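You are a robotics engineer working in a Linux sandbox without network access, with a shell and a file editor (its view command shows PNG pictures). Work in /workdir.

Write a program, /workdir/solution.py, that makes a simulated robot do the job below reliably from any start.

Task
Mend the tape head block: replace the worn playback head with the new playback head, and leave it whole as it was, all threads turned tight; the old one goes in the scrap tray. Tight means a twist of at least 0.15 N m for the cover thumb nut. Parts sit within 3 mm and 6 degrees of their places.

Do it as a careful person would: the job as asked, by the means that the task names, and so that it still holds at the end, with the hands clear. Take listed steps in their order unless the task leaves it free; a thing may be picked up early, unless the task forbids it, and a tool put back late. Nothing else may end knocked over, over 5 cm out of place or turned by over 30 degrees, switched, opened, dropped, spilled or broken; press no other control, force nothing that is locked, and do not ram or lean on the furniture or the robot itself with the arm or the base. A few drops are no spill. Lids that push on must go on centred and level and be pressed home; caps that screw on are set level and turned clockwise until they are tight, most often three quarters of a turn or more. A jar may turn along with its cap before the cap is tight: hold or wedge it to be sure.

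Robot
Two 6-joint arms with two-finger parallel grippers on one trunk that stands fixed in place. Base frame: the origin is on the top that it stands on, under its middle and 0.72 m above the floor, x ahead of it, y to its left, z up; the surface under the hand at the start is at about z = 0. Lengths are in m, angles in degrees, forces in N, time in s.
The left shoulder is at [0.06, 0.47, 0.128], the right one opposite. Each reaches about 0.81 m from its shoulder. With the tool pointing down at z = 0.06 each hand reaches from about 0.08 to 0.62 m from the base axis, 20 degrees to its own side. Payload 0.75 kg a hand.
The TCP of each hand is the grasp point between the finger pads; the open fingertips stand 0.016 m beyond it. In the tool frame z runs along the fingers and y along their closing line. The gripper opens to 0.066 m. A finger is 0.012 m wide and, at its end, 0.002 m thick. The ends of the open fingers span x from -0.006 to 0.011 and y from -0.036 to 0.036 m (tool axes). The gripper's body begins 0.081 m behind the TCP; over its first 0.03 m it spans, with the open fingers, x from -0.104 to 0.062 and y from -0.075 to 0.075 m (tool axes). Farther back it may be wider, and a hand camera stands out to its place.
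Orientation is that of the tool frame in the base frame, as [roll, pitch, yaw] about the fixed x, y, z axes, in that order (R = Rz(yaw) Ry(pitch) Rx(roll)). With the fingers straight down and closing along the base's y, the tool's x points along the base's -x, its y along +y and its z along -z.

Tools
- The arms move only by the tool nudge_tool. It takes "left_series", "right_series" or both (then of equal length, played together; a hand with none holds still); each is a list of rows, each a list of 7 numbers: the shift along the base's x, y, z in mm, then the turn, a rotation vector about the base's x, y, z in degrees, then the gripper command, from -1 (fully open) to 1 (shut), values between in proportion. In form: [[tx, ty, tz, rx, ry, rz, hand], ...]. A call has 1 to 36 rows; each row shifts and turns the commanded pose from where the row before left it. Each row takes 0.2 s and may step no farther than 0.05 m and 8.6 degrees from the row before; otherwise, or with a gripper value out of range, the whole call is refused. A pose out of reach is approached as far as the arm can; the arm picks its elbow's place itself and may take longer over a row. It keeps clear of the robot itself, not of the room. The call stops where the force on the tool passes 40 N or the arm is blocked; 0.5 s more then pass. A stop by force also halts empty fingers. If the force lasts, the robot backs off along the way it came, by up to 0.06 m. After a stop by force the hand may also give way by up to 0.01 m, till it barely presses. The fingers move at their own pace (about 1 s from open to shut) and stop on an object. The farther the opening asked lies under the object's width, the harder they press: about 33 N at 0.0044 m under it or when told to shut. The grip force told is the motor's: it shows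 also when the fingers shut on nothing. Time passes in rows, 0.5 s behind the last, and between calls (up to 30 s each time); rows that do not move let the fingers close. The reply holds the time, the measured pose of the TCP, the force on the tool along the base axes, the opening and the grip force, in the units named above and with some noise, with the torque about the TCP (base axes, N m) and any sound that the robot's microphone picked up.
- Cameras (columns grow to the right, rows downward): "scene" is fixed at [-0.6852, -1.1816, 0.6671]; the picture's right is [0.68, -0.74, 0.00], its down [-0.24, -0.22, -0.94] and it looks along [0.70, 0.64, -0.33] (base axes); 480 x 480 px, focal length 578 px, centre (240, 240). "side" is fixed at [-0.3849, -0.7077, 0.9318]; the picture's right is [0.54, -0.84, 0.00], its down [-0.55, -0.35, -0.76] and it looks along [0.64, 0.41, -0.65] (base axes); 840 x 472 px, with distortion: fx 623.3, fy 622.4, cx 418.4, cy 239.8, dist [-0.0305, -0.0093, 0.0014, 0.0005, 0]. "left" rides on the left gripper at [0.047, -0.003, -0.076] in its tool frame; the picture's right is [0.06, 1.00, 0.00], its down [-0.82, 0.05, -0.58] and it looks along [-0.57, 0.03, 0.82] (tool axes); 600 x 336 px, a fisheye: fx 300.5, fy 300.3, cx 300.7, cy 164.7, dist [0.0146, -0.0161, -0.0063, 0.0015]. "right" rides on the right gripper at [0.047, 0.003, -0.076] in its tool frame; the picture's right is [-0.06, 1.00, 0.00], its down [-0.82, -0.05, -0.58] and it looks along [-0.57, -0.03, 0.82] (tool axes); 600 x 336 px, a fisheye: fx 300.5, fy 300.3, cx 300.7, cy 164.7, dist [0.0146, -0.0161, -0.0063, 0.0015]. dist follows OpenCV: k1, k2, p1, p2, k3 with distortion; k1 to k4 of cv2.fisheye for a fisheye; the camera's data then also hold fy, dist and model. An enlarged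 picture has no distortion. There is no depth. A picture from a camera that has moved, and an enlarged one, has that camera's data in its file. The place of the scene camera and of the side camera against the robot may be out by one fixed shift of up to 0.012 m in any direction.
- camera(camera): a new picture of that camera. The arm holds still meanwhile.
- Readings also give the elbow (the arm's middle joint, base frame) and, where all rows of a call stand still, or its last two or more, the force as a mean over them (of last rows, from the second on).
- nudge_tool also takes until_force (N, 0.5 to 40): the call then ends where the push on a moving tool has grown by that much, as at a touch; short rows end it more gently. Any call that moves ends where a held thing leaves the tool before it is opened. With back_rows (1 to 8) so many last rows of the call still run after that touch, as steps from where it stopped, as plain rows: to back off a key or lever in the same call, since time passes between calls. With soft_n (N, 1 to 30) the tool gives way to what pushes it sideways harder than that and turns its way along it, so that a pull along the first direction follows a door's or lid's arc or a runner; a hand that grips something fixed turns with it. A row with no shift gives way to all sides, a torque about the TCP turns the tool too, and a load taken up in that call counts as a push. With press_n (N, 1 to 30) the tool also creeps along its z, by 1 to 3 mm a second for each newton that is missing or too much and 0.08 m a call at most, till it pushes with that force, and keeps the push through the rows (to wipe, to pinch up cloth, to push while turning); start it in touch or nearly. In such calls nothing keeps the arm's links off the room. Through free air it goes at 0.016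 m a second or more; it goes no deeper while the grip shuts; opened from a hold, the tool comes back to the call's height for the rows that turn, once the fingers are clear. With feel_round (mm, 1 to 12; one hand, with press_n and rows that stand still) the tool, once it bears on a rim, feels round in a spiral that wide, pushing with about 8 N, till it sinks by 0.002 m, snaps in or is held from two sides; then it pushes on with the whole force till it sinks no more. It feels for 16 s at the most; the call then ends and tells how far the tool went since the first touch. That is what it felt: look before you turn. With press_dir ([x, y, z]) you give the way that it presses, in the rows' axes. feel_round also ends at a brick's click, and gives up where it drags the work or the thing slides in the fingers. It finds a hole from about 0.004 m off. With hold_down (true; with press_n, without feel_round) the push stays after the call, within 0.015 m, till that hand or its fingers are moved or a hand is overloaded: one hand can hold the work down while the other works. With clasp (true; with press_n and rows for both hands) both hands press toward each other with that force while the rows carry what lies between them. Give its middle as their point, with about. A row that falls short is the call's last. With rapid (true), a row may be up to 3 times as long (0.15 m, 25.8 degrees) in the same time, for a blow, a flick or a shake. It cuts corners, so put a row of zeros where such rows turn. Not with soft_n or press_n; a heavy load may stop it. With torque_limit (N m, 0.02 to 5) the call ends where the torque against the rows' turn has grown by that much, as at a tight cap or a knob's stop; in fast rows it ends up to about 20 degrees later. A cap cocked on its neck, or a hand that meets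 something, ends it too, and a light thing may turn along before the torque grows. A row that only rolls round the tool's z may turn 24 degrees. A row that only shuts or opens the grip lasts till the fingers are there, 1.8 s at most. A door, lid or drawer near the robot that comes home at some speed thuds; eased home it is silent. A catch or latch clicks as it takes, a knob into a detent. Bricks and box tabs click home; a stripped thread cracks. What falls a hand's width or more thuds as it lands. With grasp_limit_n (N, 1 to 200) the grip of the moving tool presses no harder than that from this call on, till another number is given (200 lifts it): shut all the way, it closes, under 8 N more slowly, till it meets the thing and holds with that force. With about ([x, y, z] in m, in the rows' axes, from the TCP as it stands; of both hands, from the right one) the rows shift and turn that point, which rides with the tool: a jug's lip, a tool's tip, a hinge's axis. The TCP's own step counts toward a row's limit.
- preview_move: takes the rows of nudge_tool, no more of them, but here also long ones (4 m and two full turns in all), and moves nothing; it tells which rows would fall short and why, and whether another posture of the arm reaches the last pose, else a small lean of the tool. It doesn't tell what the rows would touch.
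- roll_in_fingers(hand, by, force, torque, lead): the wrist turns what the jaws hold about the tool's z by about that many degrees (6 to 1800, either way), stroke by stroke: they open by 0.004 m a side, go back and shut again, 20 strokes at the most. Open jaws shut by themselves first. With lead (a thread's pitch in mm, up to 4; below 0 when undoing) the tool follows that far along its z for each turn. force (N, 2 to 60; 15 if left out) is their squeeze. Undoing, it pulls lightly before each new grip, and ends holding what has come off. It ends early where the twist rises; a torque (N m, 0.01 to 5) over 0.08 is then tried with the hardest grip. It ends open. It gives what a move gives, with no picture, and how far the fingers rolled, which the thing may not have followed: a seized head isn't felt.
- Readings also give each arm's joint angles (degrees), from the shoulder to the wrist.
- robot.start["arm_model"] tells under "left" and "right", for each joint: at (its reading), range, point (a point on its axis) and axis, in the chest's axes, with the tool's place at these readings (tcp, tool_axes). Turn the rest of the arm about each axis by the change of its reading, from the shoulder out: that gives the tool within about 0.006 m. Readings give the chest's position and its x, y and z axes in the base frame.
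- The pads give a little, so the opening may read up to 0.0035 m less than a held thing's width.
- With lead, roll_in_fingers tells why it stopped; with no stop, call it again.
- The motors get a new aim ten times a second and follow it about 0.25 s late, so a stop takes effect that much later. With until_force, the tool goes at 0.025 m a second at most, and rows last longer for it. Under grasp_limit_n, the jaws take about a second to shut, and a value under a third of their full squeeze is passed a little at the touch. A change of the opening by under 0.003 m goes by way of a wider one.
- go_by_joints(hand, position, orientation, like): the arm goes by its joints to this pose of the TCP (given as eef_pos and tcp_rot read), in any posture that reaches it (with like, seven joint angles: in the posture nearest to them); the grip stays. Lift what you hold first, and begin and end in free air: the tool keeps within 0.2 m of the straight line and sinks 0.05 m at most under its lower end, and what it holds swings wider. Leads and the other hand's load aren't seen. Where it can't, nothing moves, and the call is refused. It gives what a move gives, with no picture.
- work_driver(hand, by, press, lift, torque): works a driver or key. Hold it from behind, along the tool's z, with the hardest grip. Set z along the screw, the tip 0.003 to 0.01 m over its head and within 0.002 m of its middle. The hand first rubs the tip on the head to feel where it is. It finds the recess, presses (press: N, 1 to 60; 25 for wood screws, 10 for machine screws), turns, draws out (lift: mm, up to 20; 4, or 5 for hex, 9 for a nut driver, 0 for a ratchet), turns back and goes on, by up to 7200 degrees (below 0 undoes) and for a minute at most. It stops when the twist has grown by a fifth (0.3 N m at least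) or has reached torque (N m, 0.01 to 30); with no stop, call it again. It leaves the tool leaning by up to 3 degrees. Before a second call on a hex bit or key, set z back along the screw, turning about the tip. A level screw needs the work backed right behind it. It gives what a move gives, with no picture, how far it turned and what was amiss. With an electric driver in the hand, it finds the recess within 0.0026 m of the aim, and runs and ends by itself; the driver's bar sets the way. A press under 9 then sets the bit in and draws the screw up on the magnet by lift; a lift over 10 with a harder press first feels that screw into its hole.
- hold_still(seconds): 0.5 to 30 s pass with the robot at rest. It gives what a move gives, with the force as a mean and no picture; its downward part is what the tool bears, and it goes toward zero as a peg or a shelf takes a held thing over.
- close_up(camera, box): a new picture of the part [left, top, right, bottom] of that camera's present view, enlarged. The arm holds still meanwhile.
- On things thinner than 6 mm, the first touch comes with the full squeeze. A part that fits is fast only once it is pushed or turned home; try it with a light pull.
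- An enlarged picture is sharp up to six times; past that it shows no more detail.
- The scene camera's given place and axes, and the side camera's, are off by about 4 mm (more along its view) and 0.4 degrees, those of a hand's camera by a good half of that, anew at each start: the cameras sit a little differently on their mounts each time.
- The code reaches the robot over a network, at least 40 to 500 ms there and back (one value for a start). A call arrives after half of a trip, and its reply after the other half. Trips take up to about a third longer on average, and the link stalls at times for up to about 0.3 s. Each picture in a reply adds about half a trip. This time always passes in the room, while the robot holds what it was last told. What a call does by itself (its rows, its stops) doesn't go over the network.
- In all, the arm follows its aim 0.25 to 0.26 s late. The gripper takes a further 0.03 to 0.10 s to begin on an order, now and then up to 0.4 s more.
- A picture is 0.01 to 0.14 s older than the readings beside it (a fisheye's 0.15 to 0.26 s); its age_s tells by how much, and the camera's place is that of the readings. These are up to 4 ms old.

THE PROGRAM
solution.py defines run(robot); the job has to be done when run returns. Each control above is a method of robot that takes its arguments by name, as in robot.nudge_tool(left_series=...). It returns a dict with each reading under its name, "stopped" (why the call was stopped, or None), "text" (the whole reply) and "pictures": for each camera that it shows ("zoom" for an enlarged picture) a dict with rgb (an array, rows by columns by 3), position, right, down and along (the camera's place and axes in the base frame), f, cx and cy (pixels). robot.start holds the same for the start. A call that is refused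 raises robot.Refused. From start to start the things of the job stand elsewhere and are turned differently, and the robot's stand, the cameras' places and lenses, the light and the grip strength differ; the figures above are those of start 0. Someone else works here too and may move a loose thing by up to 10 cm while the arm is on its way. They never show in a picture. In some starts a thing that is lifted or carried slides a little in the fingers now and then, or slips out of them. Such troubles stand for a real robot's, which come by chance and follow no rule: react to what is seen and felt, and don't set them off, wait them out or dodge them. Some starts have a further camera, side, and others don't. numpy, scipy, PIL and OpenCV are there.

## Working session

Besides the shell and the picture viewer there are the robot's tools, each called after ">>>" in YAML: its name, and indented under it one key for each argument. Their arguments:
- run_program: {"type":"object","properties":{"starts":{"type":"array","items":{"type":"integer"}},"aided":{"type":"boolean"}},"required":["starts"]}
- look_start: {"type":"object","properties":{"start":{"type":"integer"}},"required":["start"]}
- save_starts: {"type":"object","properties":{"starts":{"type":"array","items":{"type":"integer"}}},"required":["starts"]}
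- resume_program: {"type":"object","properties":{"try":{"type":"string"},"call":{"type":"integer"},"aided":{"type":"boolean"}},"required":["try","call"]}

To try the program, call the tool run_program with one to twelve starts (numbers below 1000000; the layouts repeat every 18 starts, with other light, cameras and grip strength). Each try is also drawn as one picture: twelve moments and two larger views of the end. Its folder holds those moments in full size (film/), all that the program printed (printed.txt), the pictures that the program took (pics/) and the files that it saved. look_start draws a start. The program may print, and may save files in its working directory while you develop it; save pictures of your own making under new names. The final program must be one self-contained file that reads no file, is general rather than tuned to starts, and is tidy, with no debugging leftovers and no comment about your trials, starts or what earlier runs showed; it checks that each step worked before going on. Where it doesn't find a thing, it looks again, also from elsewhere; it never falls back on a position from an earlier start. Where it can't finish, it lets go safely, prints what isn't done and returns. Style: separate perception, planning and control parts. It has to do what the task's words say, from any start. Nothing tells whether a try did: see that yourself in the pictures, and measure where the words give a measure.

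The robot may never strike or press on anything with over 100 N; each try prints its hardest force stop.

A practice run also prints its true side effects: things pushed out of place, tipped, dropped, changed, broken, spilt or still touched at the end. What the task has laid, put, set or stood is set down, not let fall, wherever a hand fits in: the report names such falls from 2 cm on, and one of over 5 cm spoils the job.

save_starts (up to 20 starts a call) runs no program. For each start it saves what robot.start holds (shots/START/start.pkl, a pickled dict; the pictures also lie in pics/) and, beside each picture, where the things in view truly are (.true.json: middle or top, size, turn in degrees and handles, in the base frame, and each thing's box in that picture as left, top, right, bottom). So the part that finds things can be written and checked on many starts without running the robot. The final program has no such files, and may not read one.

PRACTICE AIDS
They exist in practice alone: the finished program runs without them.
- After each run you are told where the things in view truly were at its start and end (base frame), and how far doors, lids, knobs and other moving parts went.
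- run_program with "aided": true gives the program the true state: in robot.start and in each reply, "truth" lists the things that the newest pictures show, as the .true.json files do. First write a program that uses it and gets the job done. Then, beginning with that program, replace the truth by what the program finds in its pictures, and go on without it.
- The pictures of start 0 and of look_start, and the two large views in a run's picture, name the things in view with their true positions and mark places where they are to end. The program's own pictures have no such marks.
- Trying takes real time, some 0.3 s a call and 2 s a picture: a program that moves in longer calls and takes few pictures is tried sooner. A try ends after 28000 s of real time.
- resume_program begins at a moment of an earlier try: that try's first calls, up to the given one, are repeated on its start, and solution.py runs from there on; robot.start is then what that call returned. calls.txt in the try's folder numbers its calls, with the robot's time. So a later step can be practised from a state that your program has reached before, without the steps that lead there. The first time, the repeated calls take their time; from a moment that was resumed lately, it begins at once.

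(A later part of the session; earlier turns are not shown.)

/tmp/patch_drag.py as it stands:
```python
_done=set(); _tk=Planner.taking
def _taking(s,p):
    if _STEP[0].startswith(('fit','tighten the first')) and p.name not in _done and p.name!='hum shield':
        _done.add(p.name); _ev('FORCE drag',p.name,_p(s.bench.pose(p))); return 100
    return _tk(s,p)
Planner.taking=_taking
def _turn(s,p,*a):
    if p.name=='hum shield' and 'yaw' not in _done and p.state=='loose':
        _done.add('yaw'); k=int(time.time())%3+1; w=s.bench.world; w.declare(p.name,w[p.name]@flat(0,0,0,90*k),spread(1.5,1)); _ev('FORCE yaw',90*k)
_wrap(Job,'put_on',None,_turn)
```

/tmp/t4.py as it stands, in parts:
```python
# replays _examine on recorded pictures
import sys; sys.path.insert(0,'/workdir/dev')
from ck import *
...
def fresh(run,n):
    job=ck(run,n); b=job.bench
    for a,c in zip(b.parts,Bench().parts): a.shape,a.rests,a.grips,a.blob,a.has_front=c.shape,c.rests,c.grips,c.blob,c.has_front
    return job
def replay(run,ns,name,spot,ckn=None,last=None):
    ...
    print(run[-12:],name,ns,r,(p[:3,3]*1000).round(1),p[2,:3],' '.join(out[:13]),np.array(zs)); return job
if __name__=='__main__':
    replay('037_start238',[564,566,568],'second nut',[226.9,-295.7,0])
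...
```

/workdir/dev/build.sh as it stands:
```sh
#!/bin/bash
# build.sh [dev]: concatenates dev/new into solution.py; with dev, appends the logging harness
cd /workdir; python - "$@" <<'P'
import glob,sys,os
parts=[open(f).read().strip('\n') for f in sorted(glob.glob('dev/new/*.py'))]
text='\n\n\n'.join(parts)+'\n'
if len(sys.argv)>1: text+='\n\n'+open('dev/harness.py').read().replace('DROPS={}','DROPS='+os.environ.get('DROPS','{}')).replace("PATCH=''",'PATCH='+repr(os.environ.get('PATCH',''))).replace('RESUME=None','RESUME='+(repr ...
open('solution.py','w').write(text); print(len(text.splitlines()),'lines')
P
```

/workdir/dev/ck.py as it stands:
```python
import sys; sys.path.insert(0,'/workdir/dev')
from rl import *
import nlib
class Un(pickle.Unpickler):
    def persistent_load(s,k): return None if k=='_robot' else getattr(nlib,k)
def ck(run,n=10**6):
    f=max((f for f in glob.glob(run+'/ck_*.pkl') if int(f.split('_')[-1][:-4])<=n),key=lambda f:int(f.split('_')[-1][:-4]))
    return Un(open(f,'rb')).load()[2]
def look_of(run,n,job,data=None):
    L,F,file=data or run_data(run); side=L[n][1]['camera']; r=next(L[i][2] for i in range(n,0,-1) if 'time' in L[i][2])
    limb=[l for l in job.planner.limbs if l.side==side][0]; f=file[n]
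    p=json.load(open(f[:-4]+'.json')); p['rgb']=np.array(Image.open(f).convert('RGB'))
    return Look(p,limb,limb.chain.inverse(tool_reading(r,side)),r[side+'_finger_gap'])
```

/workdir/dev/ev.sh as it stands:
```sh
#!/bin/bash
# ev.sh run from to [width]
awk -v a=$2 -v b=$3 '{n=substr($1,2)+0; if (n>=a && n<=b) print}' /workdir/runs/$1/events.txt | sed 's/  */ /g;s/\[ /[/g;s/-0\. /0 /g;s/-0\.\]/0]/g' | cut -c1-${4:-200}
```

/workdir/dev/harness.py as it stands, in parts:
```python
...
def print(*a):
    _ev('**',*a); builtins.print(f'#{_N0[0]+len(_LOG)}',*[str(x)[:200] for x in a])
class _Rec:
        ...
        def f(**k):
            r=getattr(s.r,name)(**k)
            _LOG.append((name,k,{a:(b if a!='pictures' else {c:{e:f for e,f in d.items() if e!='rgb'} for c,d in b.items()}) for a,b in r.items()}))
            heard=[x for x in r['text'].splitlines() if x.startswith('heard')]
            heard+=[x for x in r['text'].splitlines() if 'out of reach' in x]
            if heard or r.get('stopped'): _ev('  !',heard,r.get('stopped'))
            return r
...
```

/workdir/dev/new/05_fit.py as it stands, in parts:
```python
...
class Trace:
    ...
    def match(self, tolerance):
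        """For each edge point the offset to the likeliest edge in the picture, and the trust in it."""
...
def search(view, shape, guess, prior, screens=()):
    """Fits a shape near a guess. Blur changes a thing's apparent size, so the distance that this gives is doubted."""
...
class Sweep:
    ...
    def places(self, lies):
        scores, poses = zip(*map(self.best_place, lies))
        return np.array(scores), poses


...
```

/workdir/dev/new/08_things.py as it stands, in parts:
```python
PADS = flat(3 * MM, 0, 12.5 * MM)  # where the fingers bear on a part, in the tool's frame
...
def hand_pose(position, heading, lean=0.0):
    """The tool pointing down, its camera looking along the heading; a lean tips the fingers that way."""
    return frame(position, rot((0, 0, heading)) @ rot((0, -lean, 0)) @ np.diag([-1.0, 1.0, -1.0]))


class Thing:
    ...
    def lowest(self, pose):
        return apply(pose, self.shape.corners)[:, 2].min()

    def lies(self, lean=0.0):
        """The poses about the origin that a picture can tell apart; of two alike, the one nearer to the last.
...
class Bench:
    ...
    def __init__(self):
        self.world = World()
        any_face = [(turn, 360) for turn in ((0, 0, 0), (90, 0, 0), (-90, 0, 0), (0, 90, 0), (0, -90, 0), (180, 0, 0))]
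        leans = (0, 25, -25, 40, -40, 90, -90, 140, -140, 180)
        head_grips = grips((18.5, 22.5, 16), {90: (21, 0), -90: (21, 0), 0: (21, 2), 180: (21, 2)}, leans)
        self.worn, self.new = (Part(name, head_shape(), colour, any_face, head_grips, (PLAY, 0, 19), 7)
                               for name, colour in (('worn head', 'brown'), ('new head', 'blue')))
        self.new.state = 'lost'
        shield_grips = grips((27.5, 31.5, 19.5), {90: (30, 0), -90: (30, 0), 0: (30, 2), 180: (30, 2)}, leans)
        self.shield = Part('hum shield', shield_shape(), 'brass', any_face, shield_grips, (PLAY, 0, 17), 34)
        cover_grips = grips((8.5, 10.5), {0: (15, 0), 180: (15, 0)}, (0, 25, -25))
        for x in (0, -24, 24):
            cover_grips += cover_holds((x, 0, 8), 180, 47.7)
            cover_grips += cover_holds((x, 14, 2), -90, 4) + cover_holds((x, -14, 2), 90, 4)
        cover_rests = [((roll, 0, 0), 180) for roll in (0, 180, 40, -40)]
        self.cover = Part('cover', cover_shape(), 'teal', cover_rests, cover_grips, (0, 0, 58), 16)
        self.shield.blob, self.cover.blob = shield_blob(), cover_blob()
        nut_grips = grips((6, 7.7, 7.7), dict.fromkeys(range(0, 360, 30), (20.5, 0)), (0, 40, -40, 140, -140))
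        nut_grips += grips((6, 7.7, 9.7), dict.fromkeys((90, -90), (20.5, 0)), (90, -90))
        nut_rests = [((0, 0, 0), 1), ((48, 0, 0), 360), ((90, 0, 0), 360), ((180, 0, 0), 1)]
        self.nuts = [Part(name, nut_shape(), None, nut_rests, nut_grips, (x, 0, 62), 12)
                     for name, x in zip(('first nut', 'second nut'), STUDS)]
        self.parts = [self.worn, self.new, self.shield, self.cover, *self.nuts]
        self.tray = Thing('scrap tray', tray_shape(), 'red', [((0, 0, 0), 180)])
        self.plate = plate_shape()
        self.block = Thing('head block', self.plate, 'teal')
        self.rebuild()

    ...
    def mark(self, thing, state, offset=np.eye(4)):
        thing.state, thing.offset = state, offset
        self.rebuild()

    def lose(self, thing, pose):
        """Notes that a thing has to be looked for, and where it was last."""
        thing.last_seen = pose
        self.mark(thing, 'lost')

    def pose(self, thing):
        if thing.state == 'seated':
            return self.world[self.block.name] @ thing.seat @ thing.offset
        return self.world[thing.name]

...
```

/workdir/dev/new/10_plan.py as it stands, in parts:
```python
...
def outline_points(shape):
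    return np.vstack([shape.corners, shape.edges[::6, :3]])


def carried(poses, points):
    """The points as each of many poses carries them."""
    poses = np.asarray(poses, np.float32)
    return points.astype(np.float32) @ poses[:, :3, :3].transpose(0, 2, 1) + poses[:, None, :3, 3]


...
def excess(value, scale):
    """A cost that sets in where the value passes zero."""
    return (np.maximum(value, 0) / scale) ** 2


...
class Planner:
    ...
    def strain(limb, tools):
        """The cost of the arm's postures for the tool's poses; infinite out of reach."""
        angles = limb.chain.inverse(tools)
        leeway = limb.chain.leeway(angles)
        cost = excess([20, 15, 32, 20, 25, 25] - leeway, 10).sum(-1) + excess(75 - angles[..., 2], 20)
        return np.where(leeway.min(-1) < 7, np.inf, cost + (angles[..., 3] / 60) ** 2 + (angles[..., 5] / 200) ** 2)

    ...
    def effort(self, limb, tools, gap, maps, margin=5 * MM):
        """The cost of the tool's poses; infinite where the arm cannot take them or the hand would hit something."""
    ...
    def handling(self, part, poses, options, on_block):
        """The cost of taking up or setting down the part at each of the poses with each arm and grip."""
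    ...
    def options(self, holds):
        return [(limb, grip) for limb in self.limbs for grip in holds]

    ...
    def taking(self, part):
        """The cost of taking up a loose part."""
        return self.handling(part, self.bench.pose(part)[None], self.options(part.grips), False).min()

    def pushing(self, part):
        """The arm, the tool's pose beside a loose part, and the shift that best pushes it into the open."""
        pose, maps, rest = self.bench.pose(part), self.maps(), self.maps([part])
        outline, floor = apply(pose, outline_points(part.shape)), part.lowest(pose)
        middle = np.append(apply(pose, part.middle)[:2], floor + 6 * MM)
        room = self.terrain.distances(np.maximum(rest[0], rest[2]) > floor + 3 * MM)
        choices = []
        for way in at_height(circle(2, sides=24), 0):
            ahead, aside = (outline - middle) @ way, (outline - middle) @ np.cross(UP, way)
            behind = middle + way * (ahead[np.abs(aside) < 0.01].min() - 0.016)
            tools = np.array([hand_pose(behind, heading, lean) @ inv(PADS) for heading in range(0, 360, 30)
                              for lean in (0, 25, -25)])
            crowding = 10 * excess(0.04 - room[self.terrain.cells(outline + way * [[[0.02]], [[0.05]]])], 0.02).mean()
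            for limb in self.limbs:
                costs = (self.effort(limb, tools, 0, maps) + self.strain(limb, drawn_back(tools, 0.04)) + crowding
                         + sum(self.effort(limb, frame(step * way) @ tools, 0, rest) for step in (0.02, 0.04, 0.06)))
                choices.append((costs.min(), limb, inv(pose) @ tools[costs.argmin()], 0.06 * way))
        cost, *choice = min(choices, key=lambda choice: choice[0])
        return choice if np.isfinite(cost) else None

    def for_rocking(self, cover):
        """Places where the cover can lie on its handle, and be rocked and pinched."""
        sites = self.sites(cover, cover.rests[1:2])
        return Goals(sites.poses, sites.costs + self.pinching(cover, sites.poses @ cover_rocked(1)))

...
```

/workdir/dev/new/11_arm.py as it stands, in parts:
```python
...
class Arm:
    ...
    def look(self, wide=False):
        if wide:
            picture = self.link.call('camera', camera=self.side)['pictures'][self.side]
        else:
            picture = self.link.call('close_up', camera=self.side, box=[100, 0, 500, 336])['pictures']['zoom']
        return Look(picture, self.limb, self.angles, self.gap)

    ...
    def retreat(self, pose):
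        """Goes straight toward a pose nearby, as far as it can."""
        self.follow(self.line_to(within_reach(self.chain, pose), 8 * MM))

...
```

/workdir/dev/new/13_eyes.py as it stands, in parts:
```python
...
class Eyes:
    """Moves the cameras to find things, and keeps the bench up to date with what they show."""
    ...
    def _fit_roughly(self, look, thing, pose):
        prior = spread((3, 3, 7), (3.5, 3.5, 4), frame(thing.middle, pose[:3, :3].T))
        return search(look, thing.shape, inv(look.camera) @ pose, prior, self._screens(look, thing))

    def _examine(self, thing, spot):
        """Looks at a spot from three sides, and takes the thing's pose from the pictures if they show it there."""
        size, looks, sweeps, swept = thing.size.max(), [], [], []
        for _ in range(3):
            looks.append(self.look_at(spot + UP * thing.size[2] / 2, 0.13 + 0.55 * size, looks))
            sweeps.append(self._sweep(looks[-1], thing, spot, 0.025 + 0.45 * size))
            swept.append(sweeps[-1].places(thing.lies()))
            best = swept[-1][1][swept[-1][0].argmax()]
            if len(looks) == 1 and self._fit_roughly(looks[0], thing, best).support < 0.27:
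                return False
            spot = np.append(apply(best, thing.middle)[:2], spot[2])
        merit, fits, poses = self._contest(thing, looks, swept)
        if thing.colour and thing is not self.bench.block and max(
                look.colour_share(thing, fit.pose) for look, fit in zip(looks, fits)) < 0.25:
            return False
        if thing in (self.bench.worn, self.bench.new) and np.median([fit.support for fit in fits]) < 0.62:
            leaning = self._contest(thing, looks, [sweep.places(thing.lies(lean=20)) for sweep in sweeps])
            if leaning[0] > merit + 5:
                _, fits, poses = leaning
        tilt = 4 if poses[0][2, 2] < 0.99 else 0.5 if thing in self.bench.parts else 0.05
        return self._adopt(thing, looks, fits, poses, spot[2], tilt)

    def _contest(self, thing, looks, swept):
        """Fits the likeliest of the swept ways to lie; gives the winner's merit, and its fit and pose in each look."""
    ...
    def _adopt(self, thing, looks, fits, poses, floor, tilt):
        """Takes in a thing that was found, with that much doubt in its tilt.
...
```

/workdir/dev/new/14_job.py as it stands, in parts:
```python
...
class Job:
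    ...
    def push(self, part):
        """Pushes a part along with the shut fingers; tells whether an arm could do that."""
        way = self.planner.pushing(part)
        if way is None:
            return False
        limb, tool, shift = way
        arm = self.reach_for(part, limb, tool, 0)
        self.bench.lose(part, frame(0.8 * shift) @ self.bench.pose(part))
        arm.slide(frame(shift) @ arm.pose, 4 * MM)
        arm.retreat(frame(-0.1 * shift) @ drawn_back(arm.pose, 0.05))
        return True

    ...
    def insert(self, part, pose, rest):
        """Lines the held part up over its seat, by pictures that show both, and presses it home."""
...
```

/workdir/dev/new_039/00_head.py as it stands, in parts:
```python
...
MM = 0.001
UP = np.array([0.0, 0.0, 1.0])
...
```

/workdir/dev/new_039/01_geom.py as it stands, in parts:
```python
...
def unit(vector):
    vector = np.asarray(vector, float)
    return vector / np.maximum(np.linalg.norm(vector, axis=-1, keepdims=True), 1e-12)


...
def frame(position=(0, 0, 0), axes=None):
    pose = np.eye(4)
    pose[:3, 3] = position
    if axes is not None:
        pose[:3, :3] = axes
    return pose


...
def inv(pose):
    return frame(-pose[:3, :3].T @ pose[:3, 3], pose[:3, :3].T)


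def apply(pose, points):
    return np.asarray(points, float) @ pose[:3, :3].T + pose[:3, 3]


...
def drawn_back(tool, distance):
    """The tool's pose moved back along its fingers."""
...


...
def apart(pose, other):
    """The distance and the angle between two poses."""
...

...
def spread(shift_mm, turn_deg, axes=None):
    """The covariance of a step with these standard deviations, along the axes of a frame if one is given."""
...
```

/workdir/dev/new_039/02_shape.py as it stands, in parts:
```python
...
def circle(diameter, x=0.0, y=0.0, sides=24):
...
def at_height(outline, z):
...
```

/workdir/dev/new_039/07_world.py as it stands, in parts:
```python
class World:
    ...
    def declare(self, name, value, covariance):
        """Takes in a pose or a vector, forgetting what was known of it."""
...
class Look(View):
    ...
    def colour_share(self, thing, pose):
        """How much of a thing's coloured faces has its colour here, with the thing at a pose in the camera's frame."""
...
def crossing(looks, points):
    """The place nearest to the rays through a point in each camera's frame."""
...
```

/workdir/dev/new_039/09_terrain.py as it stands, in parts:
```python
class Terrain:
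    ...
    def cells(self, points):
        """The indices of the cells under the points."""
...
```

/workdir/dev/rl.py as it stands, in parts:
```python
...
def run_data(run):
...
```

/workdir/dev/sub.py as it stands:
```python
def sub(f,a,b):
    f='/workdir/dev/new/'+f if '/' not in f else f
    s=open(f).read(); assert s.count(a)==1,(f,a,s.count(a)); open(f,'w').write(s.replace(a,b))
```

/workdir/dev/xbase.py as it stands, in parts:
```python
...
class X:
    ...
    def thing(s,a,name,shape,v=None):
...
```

```bash
cd /workdir; python - <<'E'
import sys; sys.path.insert(0,'dev')
from sub import sub
sub('13_eyes.py','''        if thing.colour and thing is not self.bench.block and max(
                look.colour_share(thing, fit.pose) for look, fit in zip(looks, fits)) < 0.25:
            return False
''','')
sub('13_eyes.py','''                _, fits, poses = leaning
''','''                _, fits, poses = leaning
        if thing.colour and thing is not self.bench.block and max(
                look.colour_share(thing, fit.pose) for look, fit in zip(looks, fits)) < 0.25:
            return False
''')
E
cat > /tmp/t8.py <<'E'
import sys,re; sys.path.insert(0,'/workdir/dev'); sys.path.insert(0,'/tmp')
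from t4 import *
def c(self,thing,looks,swept):
        scores, poses = zip(*swept)
        total, rivals, results = np.sum(scores, 0), [], []
        for index in np.argsort(-total):
            distinct = all(apart(poses[0][index], poses[0][other])[1] > 40 for other in rivals)
            if distinct and len(rivals) < 8 and (not rivals or total[index] > 0.6 * total.max()):
                rivals.append(index)
        for index in rivals:
            fits = [self._fit_roughly(look, thing, pose[index]) for look, pose in zip(looks, poses)]
            middle = crossing(looks, [apply(fit.pose, thing.middle) for fit in fits])
            sunk = apply(poses[0][index], thing.middle)[2] - middle[2]
            merit = sum(fit.evidence for fit in fits) + 150 * total[index] - min(excess(sunk - 1.5 * MM, MM), 20)
            print('    %.1f sweep %.1f'%(merit,150*total[index]),np.array([f.support for f in fits]),'col',np.array([l.colour_share(thing,f.pose) for l,f in zip(looks,fits)]),poses[0][index][2,:3],poses[0][index][:2,2],(middle*1000).round())
            results.append((merit, fits, [pose[index] for pose in poses]))
        print(); return max(results, key=lambda result: result[0])
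Eyes._contest=c
for run,ns,spot in [('039_start259',[259,261,263],[363.7,-287.9,0]),('039_start259',[471,473,475],[363.7,-294,0])]:
    replay(run,ns,'new head',spot)
E
python /tmp/t8.py | cut -c1-170
```

```text
    -14.7 sweep 10.2 [0.26 0.49 0.32] col [0. 0. 0.] [ 0.  0. -1.] [-0. -0.] [ 368. -291.   13.]
    -8.7 sweep 9.4 [0.33 0.51 0.3 ] col [0.44 0.86 0.  ] [0. 1. 0.] [0.77 0.64] [ 365. -294.   10.]
    -4.7 sweep 9.0 [0.35 0.47 0.36] col [0.41 0.9  0.  ] [-1.  0.  0.] [0.64 0.77] [ 367. -294.   10.]
    -16.6 sweep 8.6 [0.28 0.45 0.31] col [0. 0. 0.] [ 0.  0. -1.] [ 0. -0.] [ 367. -290.   14.]
    -21.2 sweep 8.4 [0.26 0.45 0.27] col [0. 0. 0.] [ 0.  0. -1.] [0. 0.] [ 367. -291.   15.]
    -15.3 sweep 7.8 [0.27 0.49 0.31] col [0. 0. 0.] [ 0.  0. -1.] [-0.  0.] [ 368. -292.   14.]
    -9.9 sweep 7.6 [0.34 0.49 0.31] col [0.31 0.9  0.  ] [ 0. -1.  0.] [0.77 0.64] [ 365. -294.   11.]
    -26.2 sweep 7.2 [0.27 0.34 0.29] col [0.29 0.81 0.  ] [1. 0. 0.] [0.64 0.77] [ 363. -292.   10.]

    33.1 sweep 14.2 [0.62 0.56 0.43] col [0.47 0.96 0.  ] [-0.94  0.   -0.34] [0.72 0.6 ] [ 363. -295.   16.]
    -11.9 sweep 11.9 [0.39 0.37 0.34] col [0.44 0.82 0.  ] [ 0.94  0.   -0.34] [0.6  0.72] [ 363. -293.   12.]
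    9.8 sweep 11.6 [0.49 0.5  0.35] col [0.38 0.91 0.  ] [ 0.   -0.94 -0.34] [0.72 0.6 ] [ 363. -294.   17.]
    17.3 sweep 11.4 [0.45 0.53 0.46] col [0.47 0.93 0.  ] [ 0.    0.94 -0.34] [0.72 0.6 ] [ 364. -294.   16.]
    37.5 sweep 9.3 [0.51 0.52 0.72] col [0. 0. 0.] [0.94 0.   0.34] [-0.72 -0.6 ] [ 368. -291.   13.]
    -36.8 sweep 9.2 [0.25 0.19 0.32] col [0. 0. 0.] [ 0.    0.34 -0.94] [0.12 0.32] [ 343. -308.   34.]
    -40.0 sweep 9.1 [0.21 0.33 0.31] col [0.   0.77 0.  ] [ 0.34  0.   -0.94] [0.26 0.22] [ 362. -294.   14.]
    -35.5 sweep 9.0 [0.3  0.38 0.26] col [0.   0.76 0.  ] [-0.34  0.   -0.94] [0.26 0.22] [ 365. -294.   14.]

039_start259 new head [259, 261, 263] False [0. 0. 0.] [0. 0. 1.] 0.33/75 0.26/76 0.49/38 0.32/78 0.33/75 0.51/50 0.30/79 0.35/79 0.47/57 0.36/73 0.28/76 0.45/38 0.31/86 
    -17.2 sweep 9.9 [0.39 0.28 0.31] col [0.75 0.04 0.39] [0. 1. 0.] [0.77 0.64] [ 364. -292.    9.]
    -17.4 sweep 9.2 [0.46 0.28 0.26] col [0.91 0.02 0.4 ] [-1.  0.  0.] [0.77 0.64] [ 366. -294.   10.]
    -26.7 sweep 8.4 [0.39 0.24 0.25] col [0.8  0.01 0.32] [1. 0. 0.] [0.77 0.64] [ 363. -292.    9.]
    -13.1 sweep 8.1 [0.46 0.31 0.31] col [0.  0.  0.1] [ 0.  0. -1.] [ 0. -0.] [ 366. -288.   18.]
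    -23.2 sweep 7.8 [0.44 0.25 0.22] col [0.9  0.03 0.4 ] [ 0. -1.  0.] [0.77 0.64] [ 365. -293.   11.]
    -22.5 sweep 7.0 [0.45 0.24 0.26] col [0.   0.03 0.18] [ 0.  0. -1.] [-0.  0.] [ 369. -292.   13.]
    -28.0 sweep 6.6 [0.3  0.26 0.3 ] col [0.   0.   0.11] [ 0.  0. -1.] [-0. -0.] [ 367. -289.   17.]
    -24.6 sweep 6.1 [0.43 0.27 0.23] col [0.   0.02 0.27] [ 0.  0. -1.] [0. 0.] [ 369. -292.   14.]

    52.6 sweep 15.9 [0.54 0.62 0.69] col [0.96 0.31 1.  ] [-0.94  0.   -0.34] [0.72 0.6 ] [ 364. -295.   16.]
    0.8 sweep 13.1 [0.33 0.35 0.51] col [0.87 0.03 0.94] [ 0.94  0.   -0.34] [0.6  0.72] [ 363. -294.   15.]
    -1.4 sweep 12.7 [0.36 0.42 0.36] col [0.77 0.01 1.  ] [ 0.   -0.94 -0.34] [0.6  0.72] [ 364. -294.   16.]
    5.2 sweep 11.6 [0.44 0.47 0.35] col [0.77 0.32 0.56] [ 0.    0.94 -0.34] [0.72 0.6 ] [ 363. -294.   14.]
    -1.3 sweep 11.3 [0.26 0.43 0.48] col [0. 0. 0.] [ 0.34  0.   -0.94] [-0.22 -0.26] [ 362. -292.   19.]
    -2.8 sweep 10.0 [0.31 0.45 0.41] col [0. 0. 0.] [ 0.   -0.34 -0.94] [-0.22 -0.26] [ 366. -293.   17.]

039_start259 new head [471, 473, 475] True [ 352.3 -305.3   23.2] [-0.91 -0.01 -0.42] 0.46/59 0.39/50 0.28/77 0.31/83 0.46/59 0.28/77 0.26/72 0.39/58 0.24/82 0.25/72 0.46
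```

```bash
cd /workdir; python - <<'E'
import sys; sys.path.insert(0,'dev')
from sub import sub
sub('13_eyes.py','''        if thing.colour and thing is not self.bench.block and max(
                look.colour_share(thing, fit.pose) for look, fit in zip(looks, fits)) < 0.25:
            return False
''','')
sub('13_eyes.py','''            leaning = self._contest(thing, looks, [sweep.places(thing.lies(lean=20)) for sweep in sweeps])
            if leaning[0] > merit + 5:
                _, fits, poses = leaning
''','''            leaning = self._contest(thing, looks, [sweep.places(thing.lies(lean=20)) for sweep in sweeps])
            if leaning[0] > merit + 5:
                merit, fits, poses = leaning
''')
sub('13_eyes.py',"        return self._adopt(thing, looks, fits, poses, spot[2], tilt)","        return np.isfinite(merit) and self._adopt(thing, looks, fits, poses, spot[2], tilt)")
sub('13_eyes.py','''            results.append((merit,''','''            if thing.colour and thing is not self.bench.block and max(
                    look.colour_share(thing, fit.pose) for look, fit in zip(looks, fits)) < 0.25:
                merit = -np.inf
            results.append((merit,''')
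E
cat > /tmp/t9.py <<'E'
# replays every recorded examination of the runs given and compares the outcome with the recorded one
import sys,re; sys.path.insert(0,'/workdir/dev'); sys.path.insert(0,'/tmp')
from t4 import *
from multiprocessing import Pool
def one(run):
    D=run_data(run); out=[]; pics=sorted(D[2])
    for l in open(run+'/events.txt'):
        m=re.match(r'#(\d+) t\d+ +examine (new head|worn head|first nut|second nut|hum shield) \[([^\]]*)\] (True|False) (.*)',l)
        if not m or not re.search(sys.argv[1],m[2]): continue
        n=int(m[1]); k=pics.index(n) if n in pics else None
        if k is None or m[4]=='False' and l.count('/')<3: continue
        if m[4]=='False' and sum(1 for o in out if 'was False' in o)>=3: continue
        job=fresh(run,n-1); b=job.bench; thing={p.name:p for p in b.parts}[m[2]]; b.lose(thing,None)
        if m[2]=='worn head': pass
        looks=iter([look_of(run,j,job,D) for j in pics[k-2:k+1]]); job.eyes.look_at=lambda *a,**k: next(looks)
        cs=[]; c0=job.eyes._contest
        def c(*a): r=c0(*a); cs.append('%.0f(%.2f)'%(r[0],np.median([f.support for f in r[1]]))); return r
        job.eyes._contest=c
        r=job.eyes._examine(thing,np.array([float(x) for x in m[3].split()])/1000)
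        p=b.world[thing.name] if r else np.eye(4)
        out.append(f"{run[-12:]} {n} {m[2]} was {m[4]} {re.sub(' +',' ',m[5])[:45] if m[4]=='True' else ''} | now {r} {(p[:3,3]*1000).round() if r else ''} {p[2,:3] if r else ''} {cs}")
    return out
if __name__=='__main__':
    for o in Pool(2).imap(one,sorted(sum((glob.glob(f'/workdir/runs/{a}*') for a in sys.argv[2:]),[]))): print('\n'.join(o),flush=True)
E
timeout 570 python /tmp/t9.py head 039 037_start24 | cut -c1-200
```

```text
037_start241 49 new head was True  [ 341.8 -314.8 8.5] yaw34 up1.00 cpu5 | now True [ 342. -315.    9.] [-0.  0.  1.] ['81(0.69)']
037_start241 303 worn head was True  [ 383.1 -175.4 26.1] yaw-46 up1.00 cpu7 | now True [ 383. -176.   26.] [-0. -0.  1.] ['70(0.63)']
037_start241 330 worn head was True  [264. 79.2 3.9] yaw-9 up1.00 cpu8 | now True [264.  79.   3.] [0. 0. 1.] ['54(0.64)']
037_start241 360 new head was False  | now False   ['-inf(0.38)', '-inf(0.39)']
037_start241 368 new head was True  [ 375.6 -270.4 11.4] yaw-176 up-0.02 cpu6 | now True [ 375. -271.   11.] [-1.   -0.   -0.02] ['35(0.59)', '13(0.40)']
037_start243 46 new head was True  [391.1 199.7 10.9] yaw162 up-0.00 cpu5 | now True [391. 200.  11.] [ 0. -1. -0.] ['47(0.59)', '4(0.39)']
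037_start243 283 worn head was True  [170.6 139.5 0.1] yaw36 up1.00 cpu6 | now True [170. 141.  -0.] [0. 0. 1.] ['81(0.68)']
037_start243 311 new head was True  [300.7 171.9 -0.7] yaw90 up1.00 cpu6 | now True [300. 172.  -1.] [-0. -0.  1.] ['110(0.72)']
037_start243 335 new head was True  [316.1 145.7 -0.7] yaw83 up1.00 cpu5 | now True [316. 146.  -1.] [ 0.   -0.01  1.  ] ['87(0.72)']
037_start245 49 new head was True  [ 102.4 -239.5 11.6] yaw156 up-0.01 cpu5 | now True [ 102. -239.   12.] [ 1.   -0.02 -0.01] ['46(0.54)', '10(0.36)']
037_start245 215 worn head was True  [ 187.1 -100.8 15.3] yaw-88 up1.00 cpu6 | now True [188. -79.  45.] [-0.94  0.05 -0.34] ['-3(0.45)', '27(0.47)']
037_start245 243 worn head was True  [137.3 203.7 18.8] yaw114 up-0.01 cpu6 | now True [137. 203.  20.] [-1.   -0.   -0.01] ['33(0.55)', '-7(0.36)']
037_start245 275 new head was True  [ 76.3 -136.9 11.2] yaw20 up-0.00 cpu6 | now True [  76. -137.   11.] [ 1.    0.01 -0.  ] ['53(0.61)', '10(0.40)']
037_start245 305 new head was True  [ 83.3 -152. -0.6] yaw-29 up1.00 cpu5 | now True [  83. -152.   -1.] [-0. -0.  1.] ['95(0.67)']
037_start245 329 new head was True  [ 97.6 -136.8 -0.6] yaw-43 up1.00 cpu7 | now True [  97. -137.   -0.] [-0. -0.  1.] ['104(0.75)']
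037_start246 47 new head was True  [ 344.2 -270.6 -0.8] yaw-101 up1.00 cpu5 | now True [ 344. -271.   -1.] [0. 0. 1.] ['85(0.65)']
037_start247 50 new head was True  [ 175.2 -387.5 -0.6] yaw-47 up1.00 cpu5 | now True [ 175. -387.   -1.] [ 0. -0.  1.] ['102(0.80)']
037_start247 265 worn head was True  [226.9 42.8 -0.2] yaw125 up1.00 cpu6 | now True [225.  42.  -0.] [-0.  0.  1.] ['87(0.68)']
037_start247 298 new head was True  [ 190.1 -332.7 -0.8] yaw-31 up1.00 cpu5 | now True [ 190. -333.   -1.] [-0. -0.  1.] ['112(0.75)']
037_start249 53 new head was True  [ 407.3 -121.5 10.7] yaw161 up0.01 cpu5 | now True [ 407. -122.   11.] [0.06 1.   0.01] ['89(0.68)']
037_start249 313 worn head was True  [183.7 -99.1 26.4] yaw-107 up1.00 cpu6 | now True [ 181. -108.   29.] [0.31 0.01 0.95] ['-4(0.34)', '34(0.50)']
037_start249 343 worn head was True  [212.9 188.4 11.3] yaw26 up0.03 cpu8 | now True [213. 189.  11.] [ 0.   -1.    0.03] ['42(0.58)', '-14(0.38)']
037_start249 366 new head was True  [364.3 -80.9 10.6] yaw145 up0.01 cpu7 | now True [362. -81.  11.] [-1.    0.03  0.02] ['34(0.59)', '19(0.50)']
037_start249 393 new head was True  [ 336.7 -116.5 -0.7] yaw0 up1.00 cpu6 | now True [ 337. -116.   -1.] [-0. -0.  1.] ['105(0.81)']
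039_start252 50 new head was True  [321.5 -62.7 -0.8] yaw37 up1.00 cpu6 | now True [322. -63.  -1.] [ 0. -0.  1.] ['114(0.78)']
039_start252 241 worn head was True  [290.5 111.5 4.2] yaw-10 up1.00 cpu6 | now True [291. 111.   4.] [0. 0. 1.] ['87(0.68)']
039_start252 262 new head was True  [323.1 -58.8 11.1] yaw59 up-0.02 cpu7 | now True [323. -59.  11.] [-0.01 -1.   -0.02] ['69(0.65)']
039_start252 287 new head was True  [302.1 -43.9 -0.5] yaw60 up1.00 cpu5 | now True [302. -44.  -1.] [-0. -0.  1.] ['111(0.75)']
039_start255 49 new head was True  [ 310.2 -350.7 10.4] yaw72 up0.00 cpu6 | now True [ 310. -351.   10.] [1. 0. 0.] ['47(0.60)', '-9(0.38)']
039_start255 254 worn head was True  [249.9 116.5 3.9] yaw39 up1.00 cpu7 | now True [250. 117.   4.] [ 0. -0.  1.] ['63(0.63)']
039_start255 277 new head was True  [ 312.2 -395.1 10.7] yaw-24 up-0.00 cpu6 | now True [ 312. -395.   11.] [ 1.    0.   -0.01] ['42(0.54)', '7(0.47)']
039_start255 307 new head was True  [ 228.5 -404.3 -0.4] yaw-60 up1.00 cpu5 | now True [ 229. -404.   -0.] [-0. -0.  1.] ['88(0.65)']
039_start259 49 new head was True  [ 342.1 -315.2 8.9] yaw33 up1.00 cpu7 | now True [ 342. -315.    9.] [ 0. -0.  1.] ['76(0.66)']
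039_start259 223 worn head was True  [248.2 62.2 4.2] yaw112 up1.00 cpu7 | now True [248.  62.   4.] [ 0.   -0.01  1.  ] ['67(0.61)', '4(0.39)']
039_start259 246 new head was False  | now False   ['-inf(0.38)', '-inf(0.52)']
039_start259 254 new head was False  | now False   ['-inf(0.42)', '-inf(0.39)']
039_start259 263 new head was False  | now True [ 352. -305.   23.] [-0.91 -0.01 -0.4 ] ['-5(0.36)', '33(0.56)']
039_start259 883 new head was True  [ 354. -304.6 10.9] yaw133 up0.00 cpu5 | now True [ 354. -306.   22.] [-0.92  0.01 -0.39] ['-7(0.36)', '39(0.54)']
039_start259 915 new head was True  [ 97.4 -125.8 10.8] yaw105 up0.00 cpu4 | now True [  97. -126.   11.] [-1.    0.01  0.  ] ['65(0.62)', '11(0.47)']
039_start259 947 new head was True  [ 118.1 -153.2 -0.6] yaw-91 up1.00 cpu4 | now True [ 118. -153.   -1.] [-0.  0.  1.] ['101(0.74)']
039_start264 47 new head was True  [ 344.2 -270.4 -0.7] yaw-101 up1.00 cpu6 | now True [ 344. -270.   -1.] [0. 0. 1.] ['97(0.71)']
039_start264 214 worn head was True  [194.9 99.6 4.2] yaw-42 up1.00 cpu6 | now True [195.  99.   5.] [-0.  0.  1.] ['85(0.64)']
039_start264 233 new head was True  [ 344.6 -275.3 10.5] yaw-15 up-0.00 cpu7 | now True [ 344. -275.   11.] [-1.  0. -0.] ['63(0.67)']
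039_start264 258 new head was True  [ 300.8 -187.7 -0.6] yaw180 up1.00 cpu5 | now True [ 301. -188.   -1.] [0. 0. 1.] ['125(0.75)']
```

```bash
cd /workdir; cat > /tmp/t10.py <<'E'
import sys,re; sys.path.insert(0,'/workdir/dev'); sys.path.insert(0,'/tmp')
from t4 import *
def show(job,p):
    t=time.time(); w=job.planner.pushing(p); print('taking',job.planner.taking(p),'push',w and (w[0].side,w[2]*1000,(job.bench.pose(p)@w[1])[:3,3]*1000,(job.bench.pose(p)@w[1])[:3,2]),'%.0fs'%(time.time()-t))
    if w:
        b=job.bench; b.world.values[p.name]=frame(w[2]*0.8)@b.pose(p); print(' after',job.planner.taking(p))
job=replay('037_start241',[364,366,368],'new head',[393.4,-270.2,0]); show(job,job.bench.new)
job=fresh('/workdir/runs/037_start246',150); b=job.bench
for pos,e in [((272.8,-147.1,19),(173.6,-1.1,-146.7)),((276.6,-152,19),(139.2,-.3,-146.3))]:
    b.world.declare('cover',frame(np.array(pos)/1000,Rotation.from_euler('xyz',e,degrees=True).as_matrix()),spread(1,1)); b.mark(b.cover,'loose'); show(job,b.cover)
E
python /tmp/t10.py; dev/ev.sh 037_start246 214 420 150 | grep "aslant.*True\|\*\*\|plan" | head -30
```

```text
037_start241 new head [364, 366, 368] True [ 375.4 -270.5   11.4] [-1.   -0.   -0.02] 0.59/61 0.59/61 0.62/75 0.34/24 0.54/58 0.51/69 0.33/24 0.45/45 0.32/68 0.82/19 0.61/50 0.49/67 0.34/25 [13.9 13.9  0.6 16.4 14.   0.7 -7.2 14.6 14.5  1.7  5.2 18.2  7.8  6.3  9.7 16.2]
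taking inf push ('right', array([60.34,  0.  ,  0.  ]), array([ 352.45, -265.79,   15.87]), array([ 0.37, -0.21, -0.91])) 0s
 after inf
taking inf push ('right', array([-42.67, -42.67,   0.  ]), array([358.46, -58.89,  18.47]), array([ 0., -0., -1.])) 0s
 after inf
taking 32.86894847724548 push ('right', array([-42.67, -42.67,   0.  ]), array([359.52, -64.92,  18.36]), array([ 0.,  0., -1.])) 0s
 after 38.804926063089034
#218 t585 aslant cover [273.1 -147.3 0. ] True [271.2 -140.8 19.1] yaw-144 up-0.99 [172.5 -0.9 -143.8] cpu6
#242 t636 aslant cover [270.2 -139.8 0. ] True [275.4 -146. 18.9] yaw-141 up-0.76 [139.1 -0.2 -141.1] cpu6
#262 t680 aslant cover [271.3 -141.9 0. ] True [270.1 -138.6 19. ] yaw42 up-0.98 [-169.6 0.3 42.2] cpu6
#284 t728 aslant cover [268.6 -137.3 0. ] True [275.5 -143.8 18.9] yaw-138 up-0.76 [139.1 -0.2 -137.7] cpu7
#286 t735 ** Could not take off the cover yet: no arm can take the cover to its place.
#305 t773 aslant cover [271.5 -140. 0. ] True [271. -137.6 19. ] yaw42 up-0.98 [-170. 0.5 42.1] cpu6
#329 t822 aslant cover [269.9 -136.2 0. ] True [275.2 -142.8 19. ] yaw42 up-0.77 [-140.1 0.4 42. ] cpu6
#350 t867 aslant cover [271.3 -139. 0. ] True [271. -136.8 18.8] yaw-138 up-0.98 [170. -0.1 -137.9] cpu6
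#371 t912 aslant cover [269.9 -135.9 0. ] True [276.1 -141.9 19. ] yaw-138 up-0.76 [139. -0.2 -137.7] cpu8
#391 t958 aslant cover [271.9 -138.2 0. ] True [271.4 -136.7 19.1] yaw42 up-0.98 [-169.5 0.3 42.2] cpu8
#393 t965 ** Could not take off the cover yet: no arm can take the cover to its place.
#416 t1016 aslant cover [270.1 -135.5 0. ] True [277.7 -142.2 19. ] yaw-137 up-0.75 [139. -0.2 -137.4] cpu7
```

```bash
cd /workdir; cat > /tmp/e10.py <<'E'
import sys,re; sys.path.insert(0,'/workdir/dev')
from sub import sub
def between(f,a,b,new):
    f='/workdir/dev/new/'+f; s=open(f).read(); i=s.index(a); j=s.index(b,i); open(f,'w').write(s[:i]+new+s[j:])
between('10_plan.py','    def pushing(','    def for_rocking(','''    def pushing(self, part):
        """The arm, the tool's pose beside a loose part, and the shift that best pushes it to where it can be taken."""
        pose, maps, rest = self.bench.pose(part), self.maps(), self.maps([part])
        outline, middle = apply(pose, outline_points(part.shape)), apply(pose, part.middle)
        middle[2] = part.lowest(pose) + 6 * MM
        heights, lengths, choices = np.maximum(rest[0], rest[2]), np.arange(1, 10) * 0.02, []
        for way in unit(at_height(circle(1, sides=24), 0)):
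            poses = np.array([frame(length * way) @ pose for length in lengths])
            points = carried(poses, outline_points(part.shape))
            brushes = np.cumsum(np.mean(heights[self.terrain.cells(points)] > points[..., 2] + MM, 1))
            gains = self.handling(part, poses, self.options(part.grips), False).min(1) + 100 * (lengths + brushes)
            shift = min(lengths[gains.argmin()] + 0.02, 0.07) * way
            ahead, aside = (outline - middle) @ way, (outline - middle) @ np.cross(UP, way)
            behind = middle + way * (ahead[np.abs(aside) < 0.01].min() - 0.016)
            tools = np.array([hand_pose(behind, heading, lean) @ inv(PADS) for heading in range(0, 360, 30)
                              for lean in (0, 25, -25)])
            for limb in self.limbs:
                costs = (self.effort(limb, tools, 0, maps) + self.strain(limb, drawn_back(tools, 0.04))
                         + sum(self.effort(limb, frame(shift * k / 3) @ tools, 0, rest) for k in (1, 2, 3)) / 3)
                choices.append((costs.min() + gains.min(), limb, inv(pose) @ tools[costs.argmin()], shift))
        cost, *choice = min(choices, key=lambda choice: choice[0])
        return choice if np.isfinite(cost) else None

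''')
sub('14_job.py',"self.bench.lose(part, frame(0.8 * shift) @ self.bench.pose(part))","self.bench.lose(part, frame(shift - 0.01 * unit(shift)) @ self.bench.pose(part))")
sub('14_job.py',"arm.retreat(frame(-0.1 * shift) @ drawn_back(arm.pose, 0.05))","arm.retreat(frame(-0.01 * unit(shift)) @ drawn_back(arm.pose, 0.05))")
E
python /tmp/e10.py; python - <<'E'
s=open('/tmp/t10.py').read()
s=s.replace("""    if w:
        b=job.bench; b.world.values[p.name]=frame(w[2]*0.8)@b.pose(p); print(' after',job.planner.taking(p))""","""    if w and k<4:
        b=job.bench; b.world.values[p.name]=frame(w[2]-0.01*unit(w[2]))@b.pose(p); c=job.planner.taking(p); print(' after',c)
        if c>28: show(job,p,k+1)""").replace("def show(job,p):","def show(job,p,k=0):")
open('/tmp/t10.py','w').write(s)
E
python /tmp/t10.py
```

```text
037_start241 new head [364, 366, 368] True [ 375.4 -270.5   11.4] [-1.   -0.   -0.02] 0.59/61 0.59/61 0.62/75 0.34/24 0.54/58 0.51/69 0.33/24 0.45/45 0.32/68 0.82/19 0.61/50 0.49/67 0.34/25 [13.9 13.9  0.6 16.4 14.   0.7 -7.2 14.6 14.5  1.7  5.2 18.2  7.8  6.3  9.7 16.2]
taking inf push ('right', array([-57.96, -15.53,   0.  ]), array([ 417.4 , -257.04,   15.87]), array([ 0.37, -0.21, -0.91])) 1s
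 after 2.3577144852054195
taking inf push ('right', array([49.5, 49.5,  0. ]), array([ 189.6 , -227.75,   18.47]), array([ 0., -0., -1.])) 1s
 after inf
taking inf push ('right', array([42.43, 42.43,  0.  ]), array([ 232.02, -185.32,   18.47]), array([ 0., -0., -1.])) 1s
 after 0.447672409537234
taking 32.86894847724548 push ('right', array([49.5, 49.5,  0. ]), array([ 190.8 , -228.45,   18.36]), array([ 0.,  0., -1.])) 2s
 after 33.93271401209172
taking 33.93271401209172 push ('right', array([42.43, 42.43,  0.  ]), array([ 233.22, -186.02,   18.36]), array([ 0.,  0., -1.])) 2s
 after 42.743558023507944
taking 42.743558023507944 push ('right', array([ -0., -40.,   0.]), array([353.65, -35.07,  18.36]), array([ 0.,  0., -1.])) 2s
 after 39.7272694245704
taking 39.7272694245704 push ('right', array([ 0., 40.,  0.]), array([ 352.55, -144.26,   18.36]), array([ 0.,  0., -1.])) 2s
 after 42.743558023507944
taking 42.743558023507944 push ('right', array([ -0., -40.,   0.]), array([353.65, -35.07,  18.36]), array([ 0.,  0., -1.])) 2s
```

```bash
cd /workdir; sed -i 's/FORCE drag/FORCE push/' /tmp/patch_drag.py; PATCH="$(cat /tmp/patch_drag.py)" dev/build.sh dev; awk 'length>120' dev/new/*.py
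```

```text
2557 lines
```

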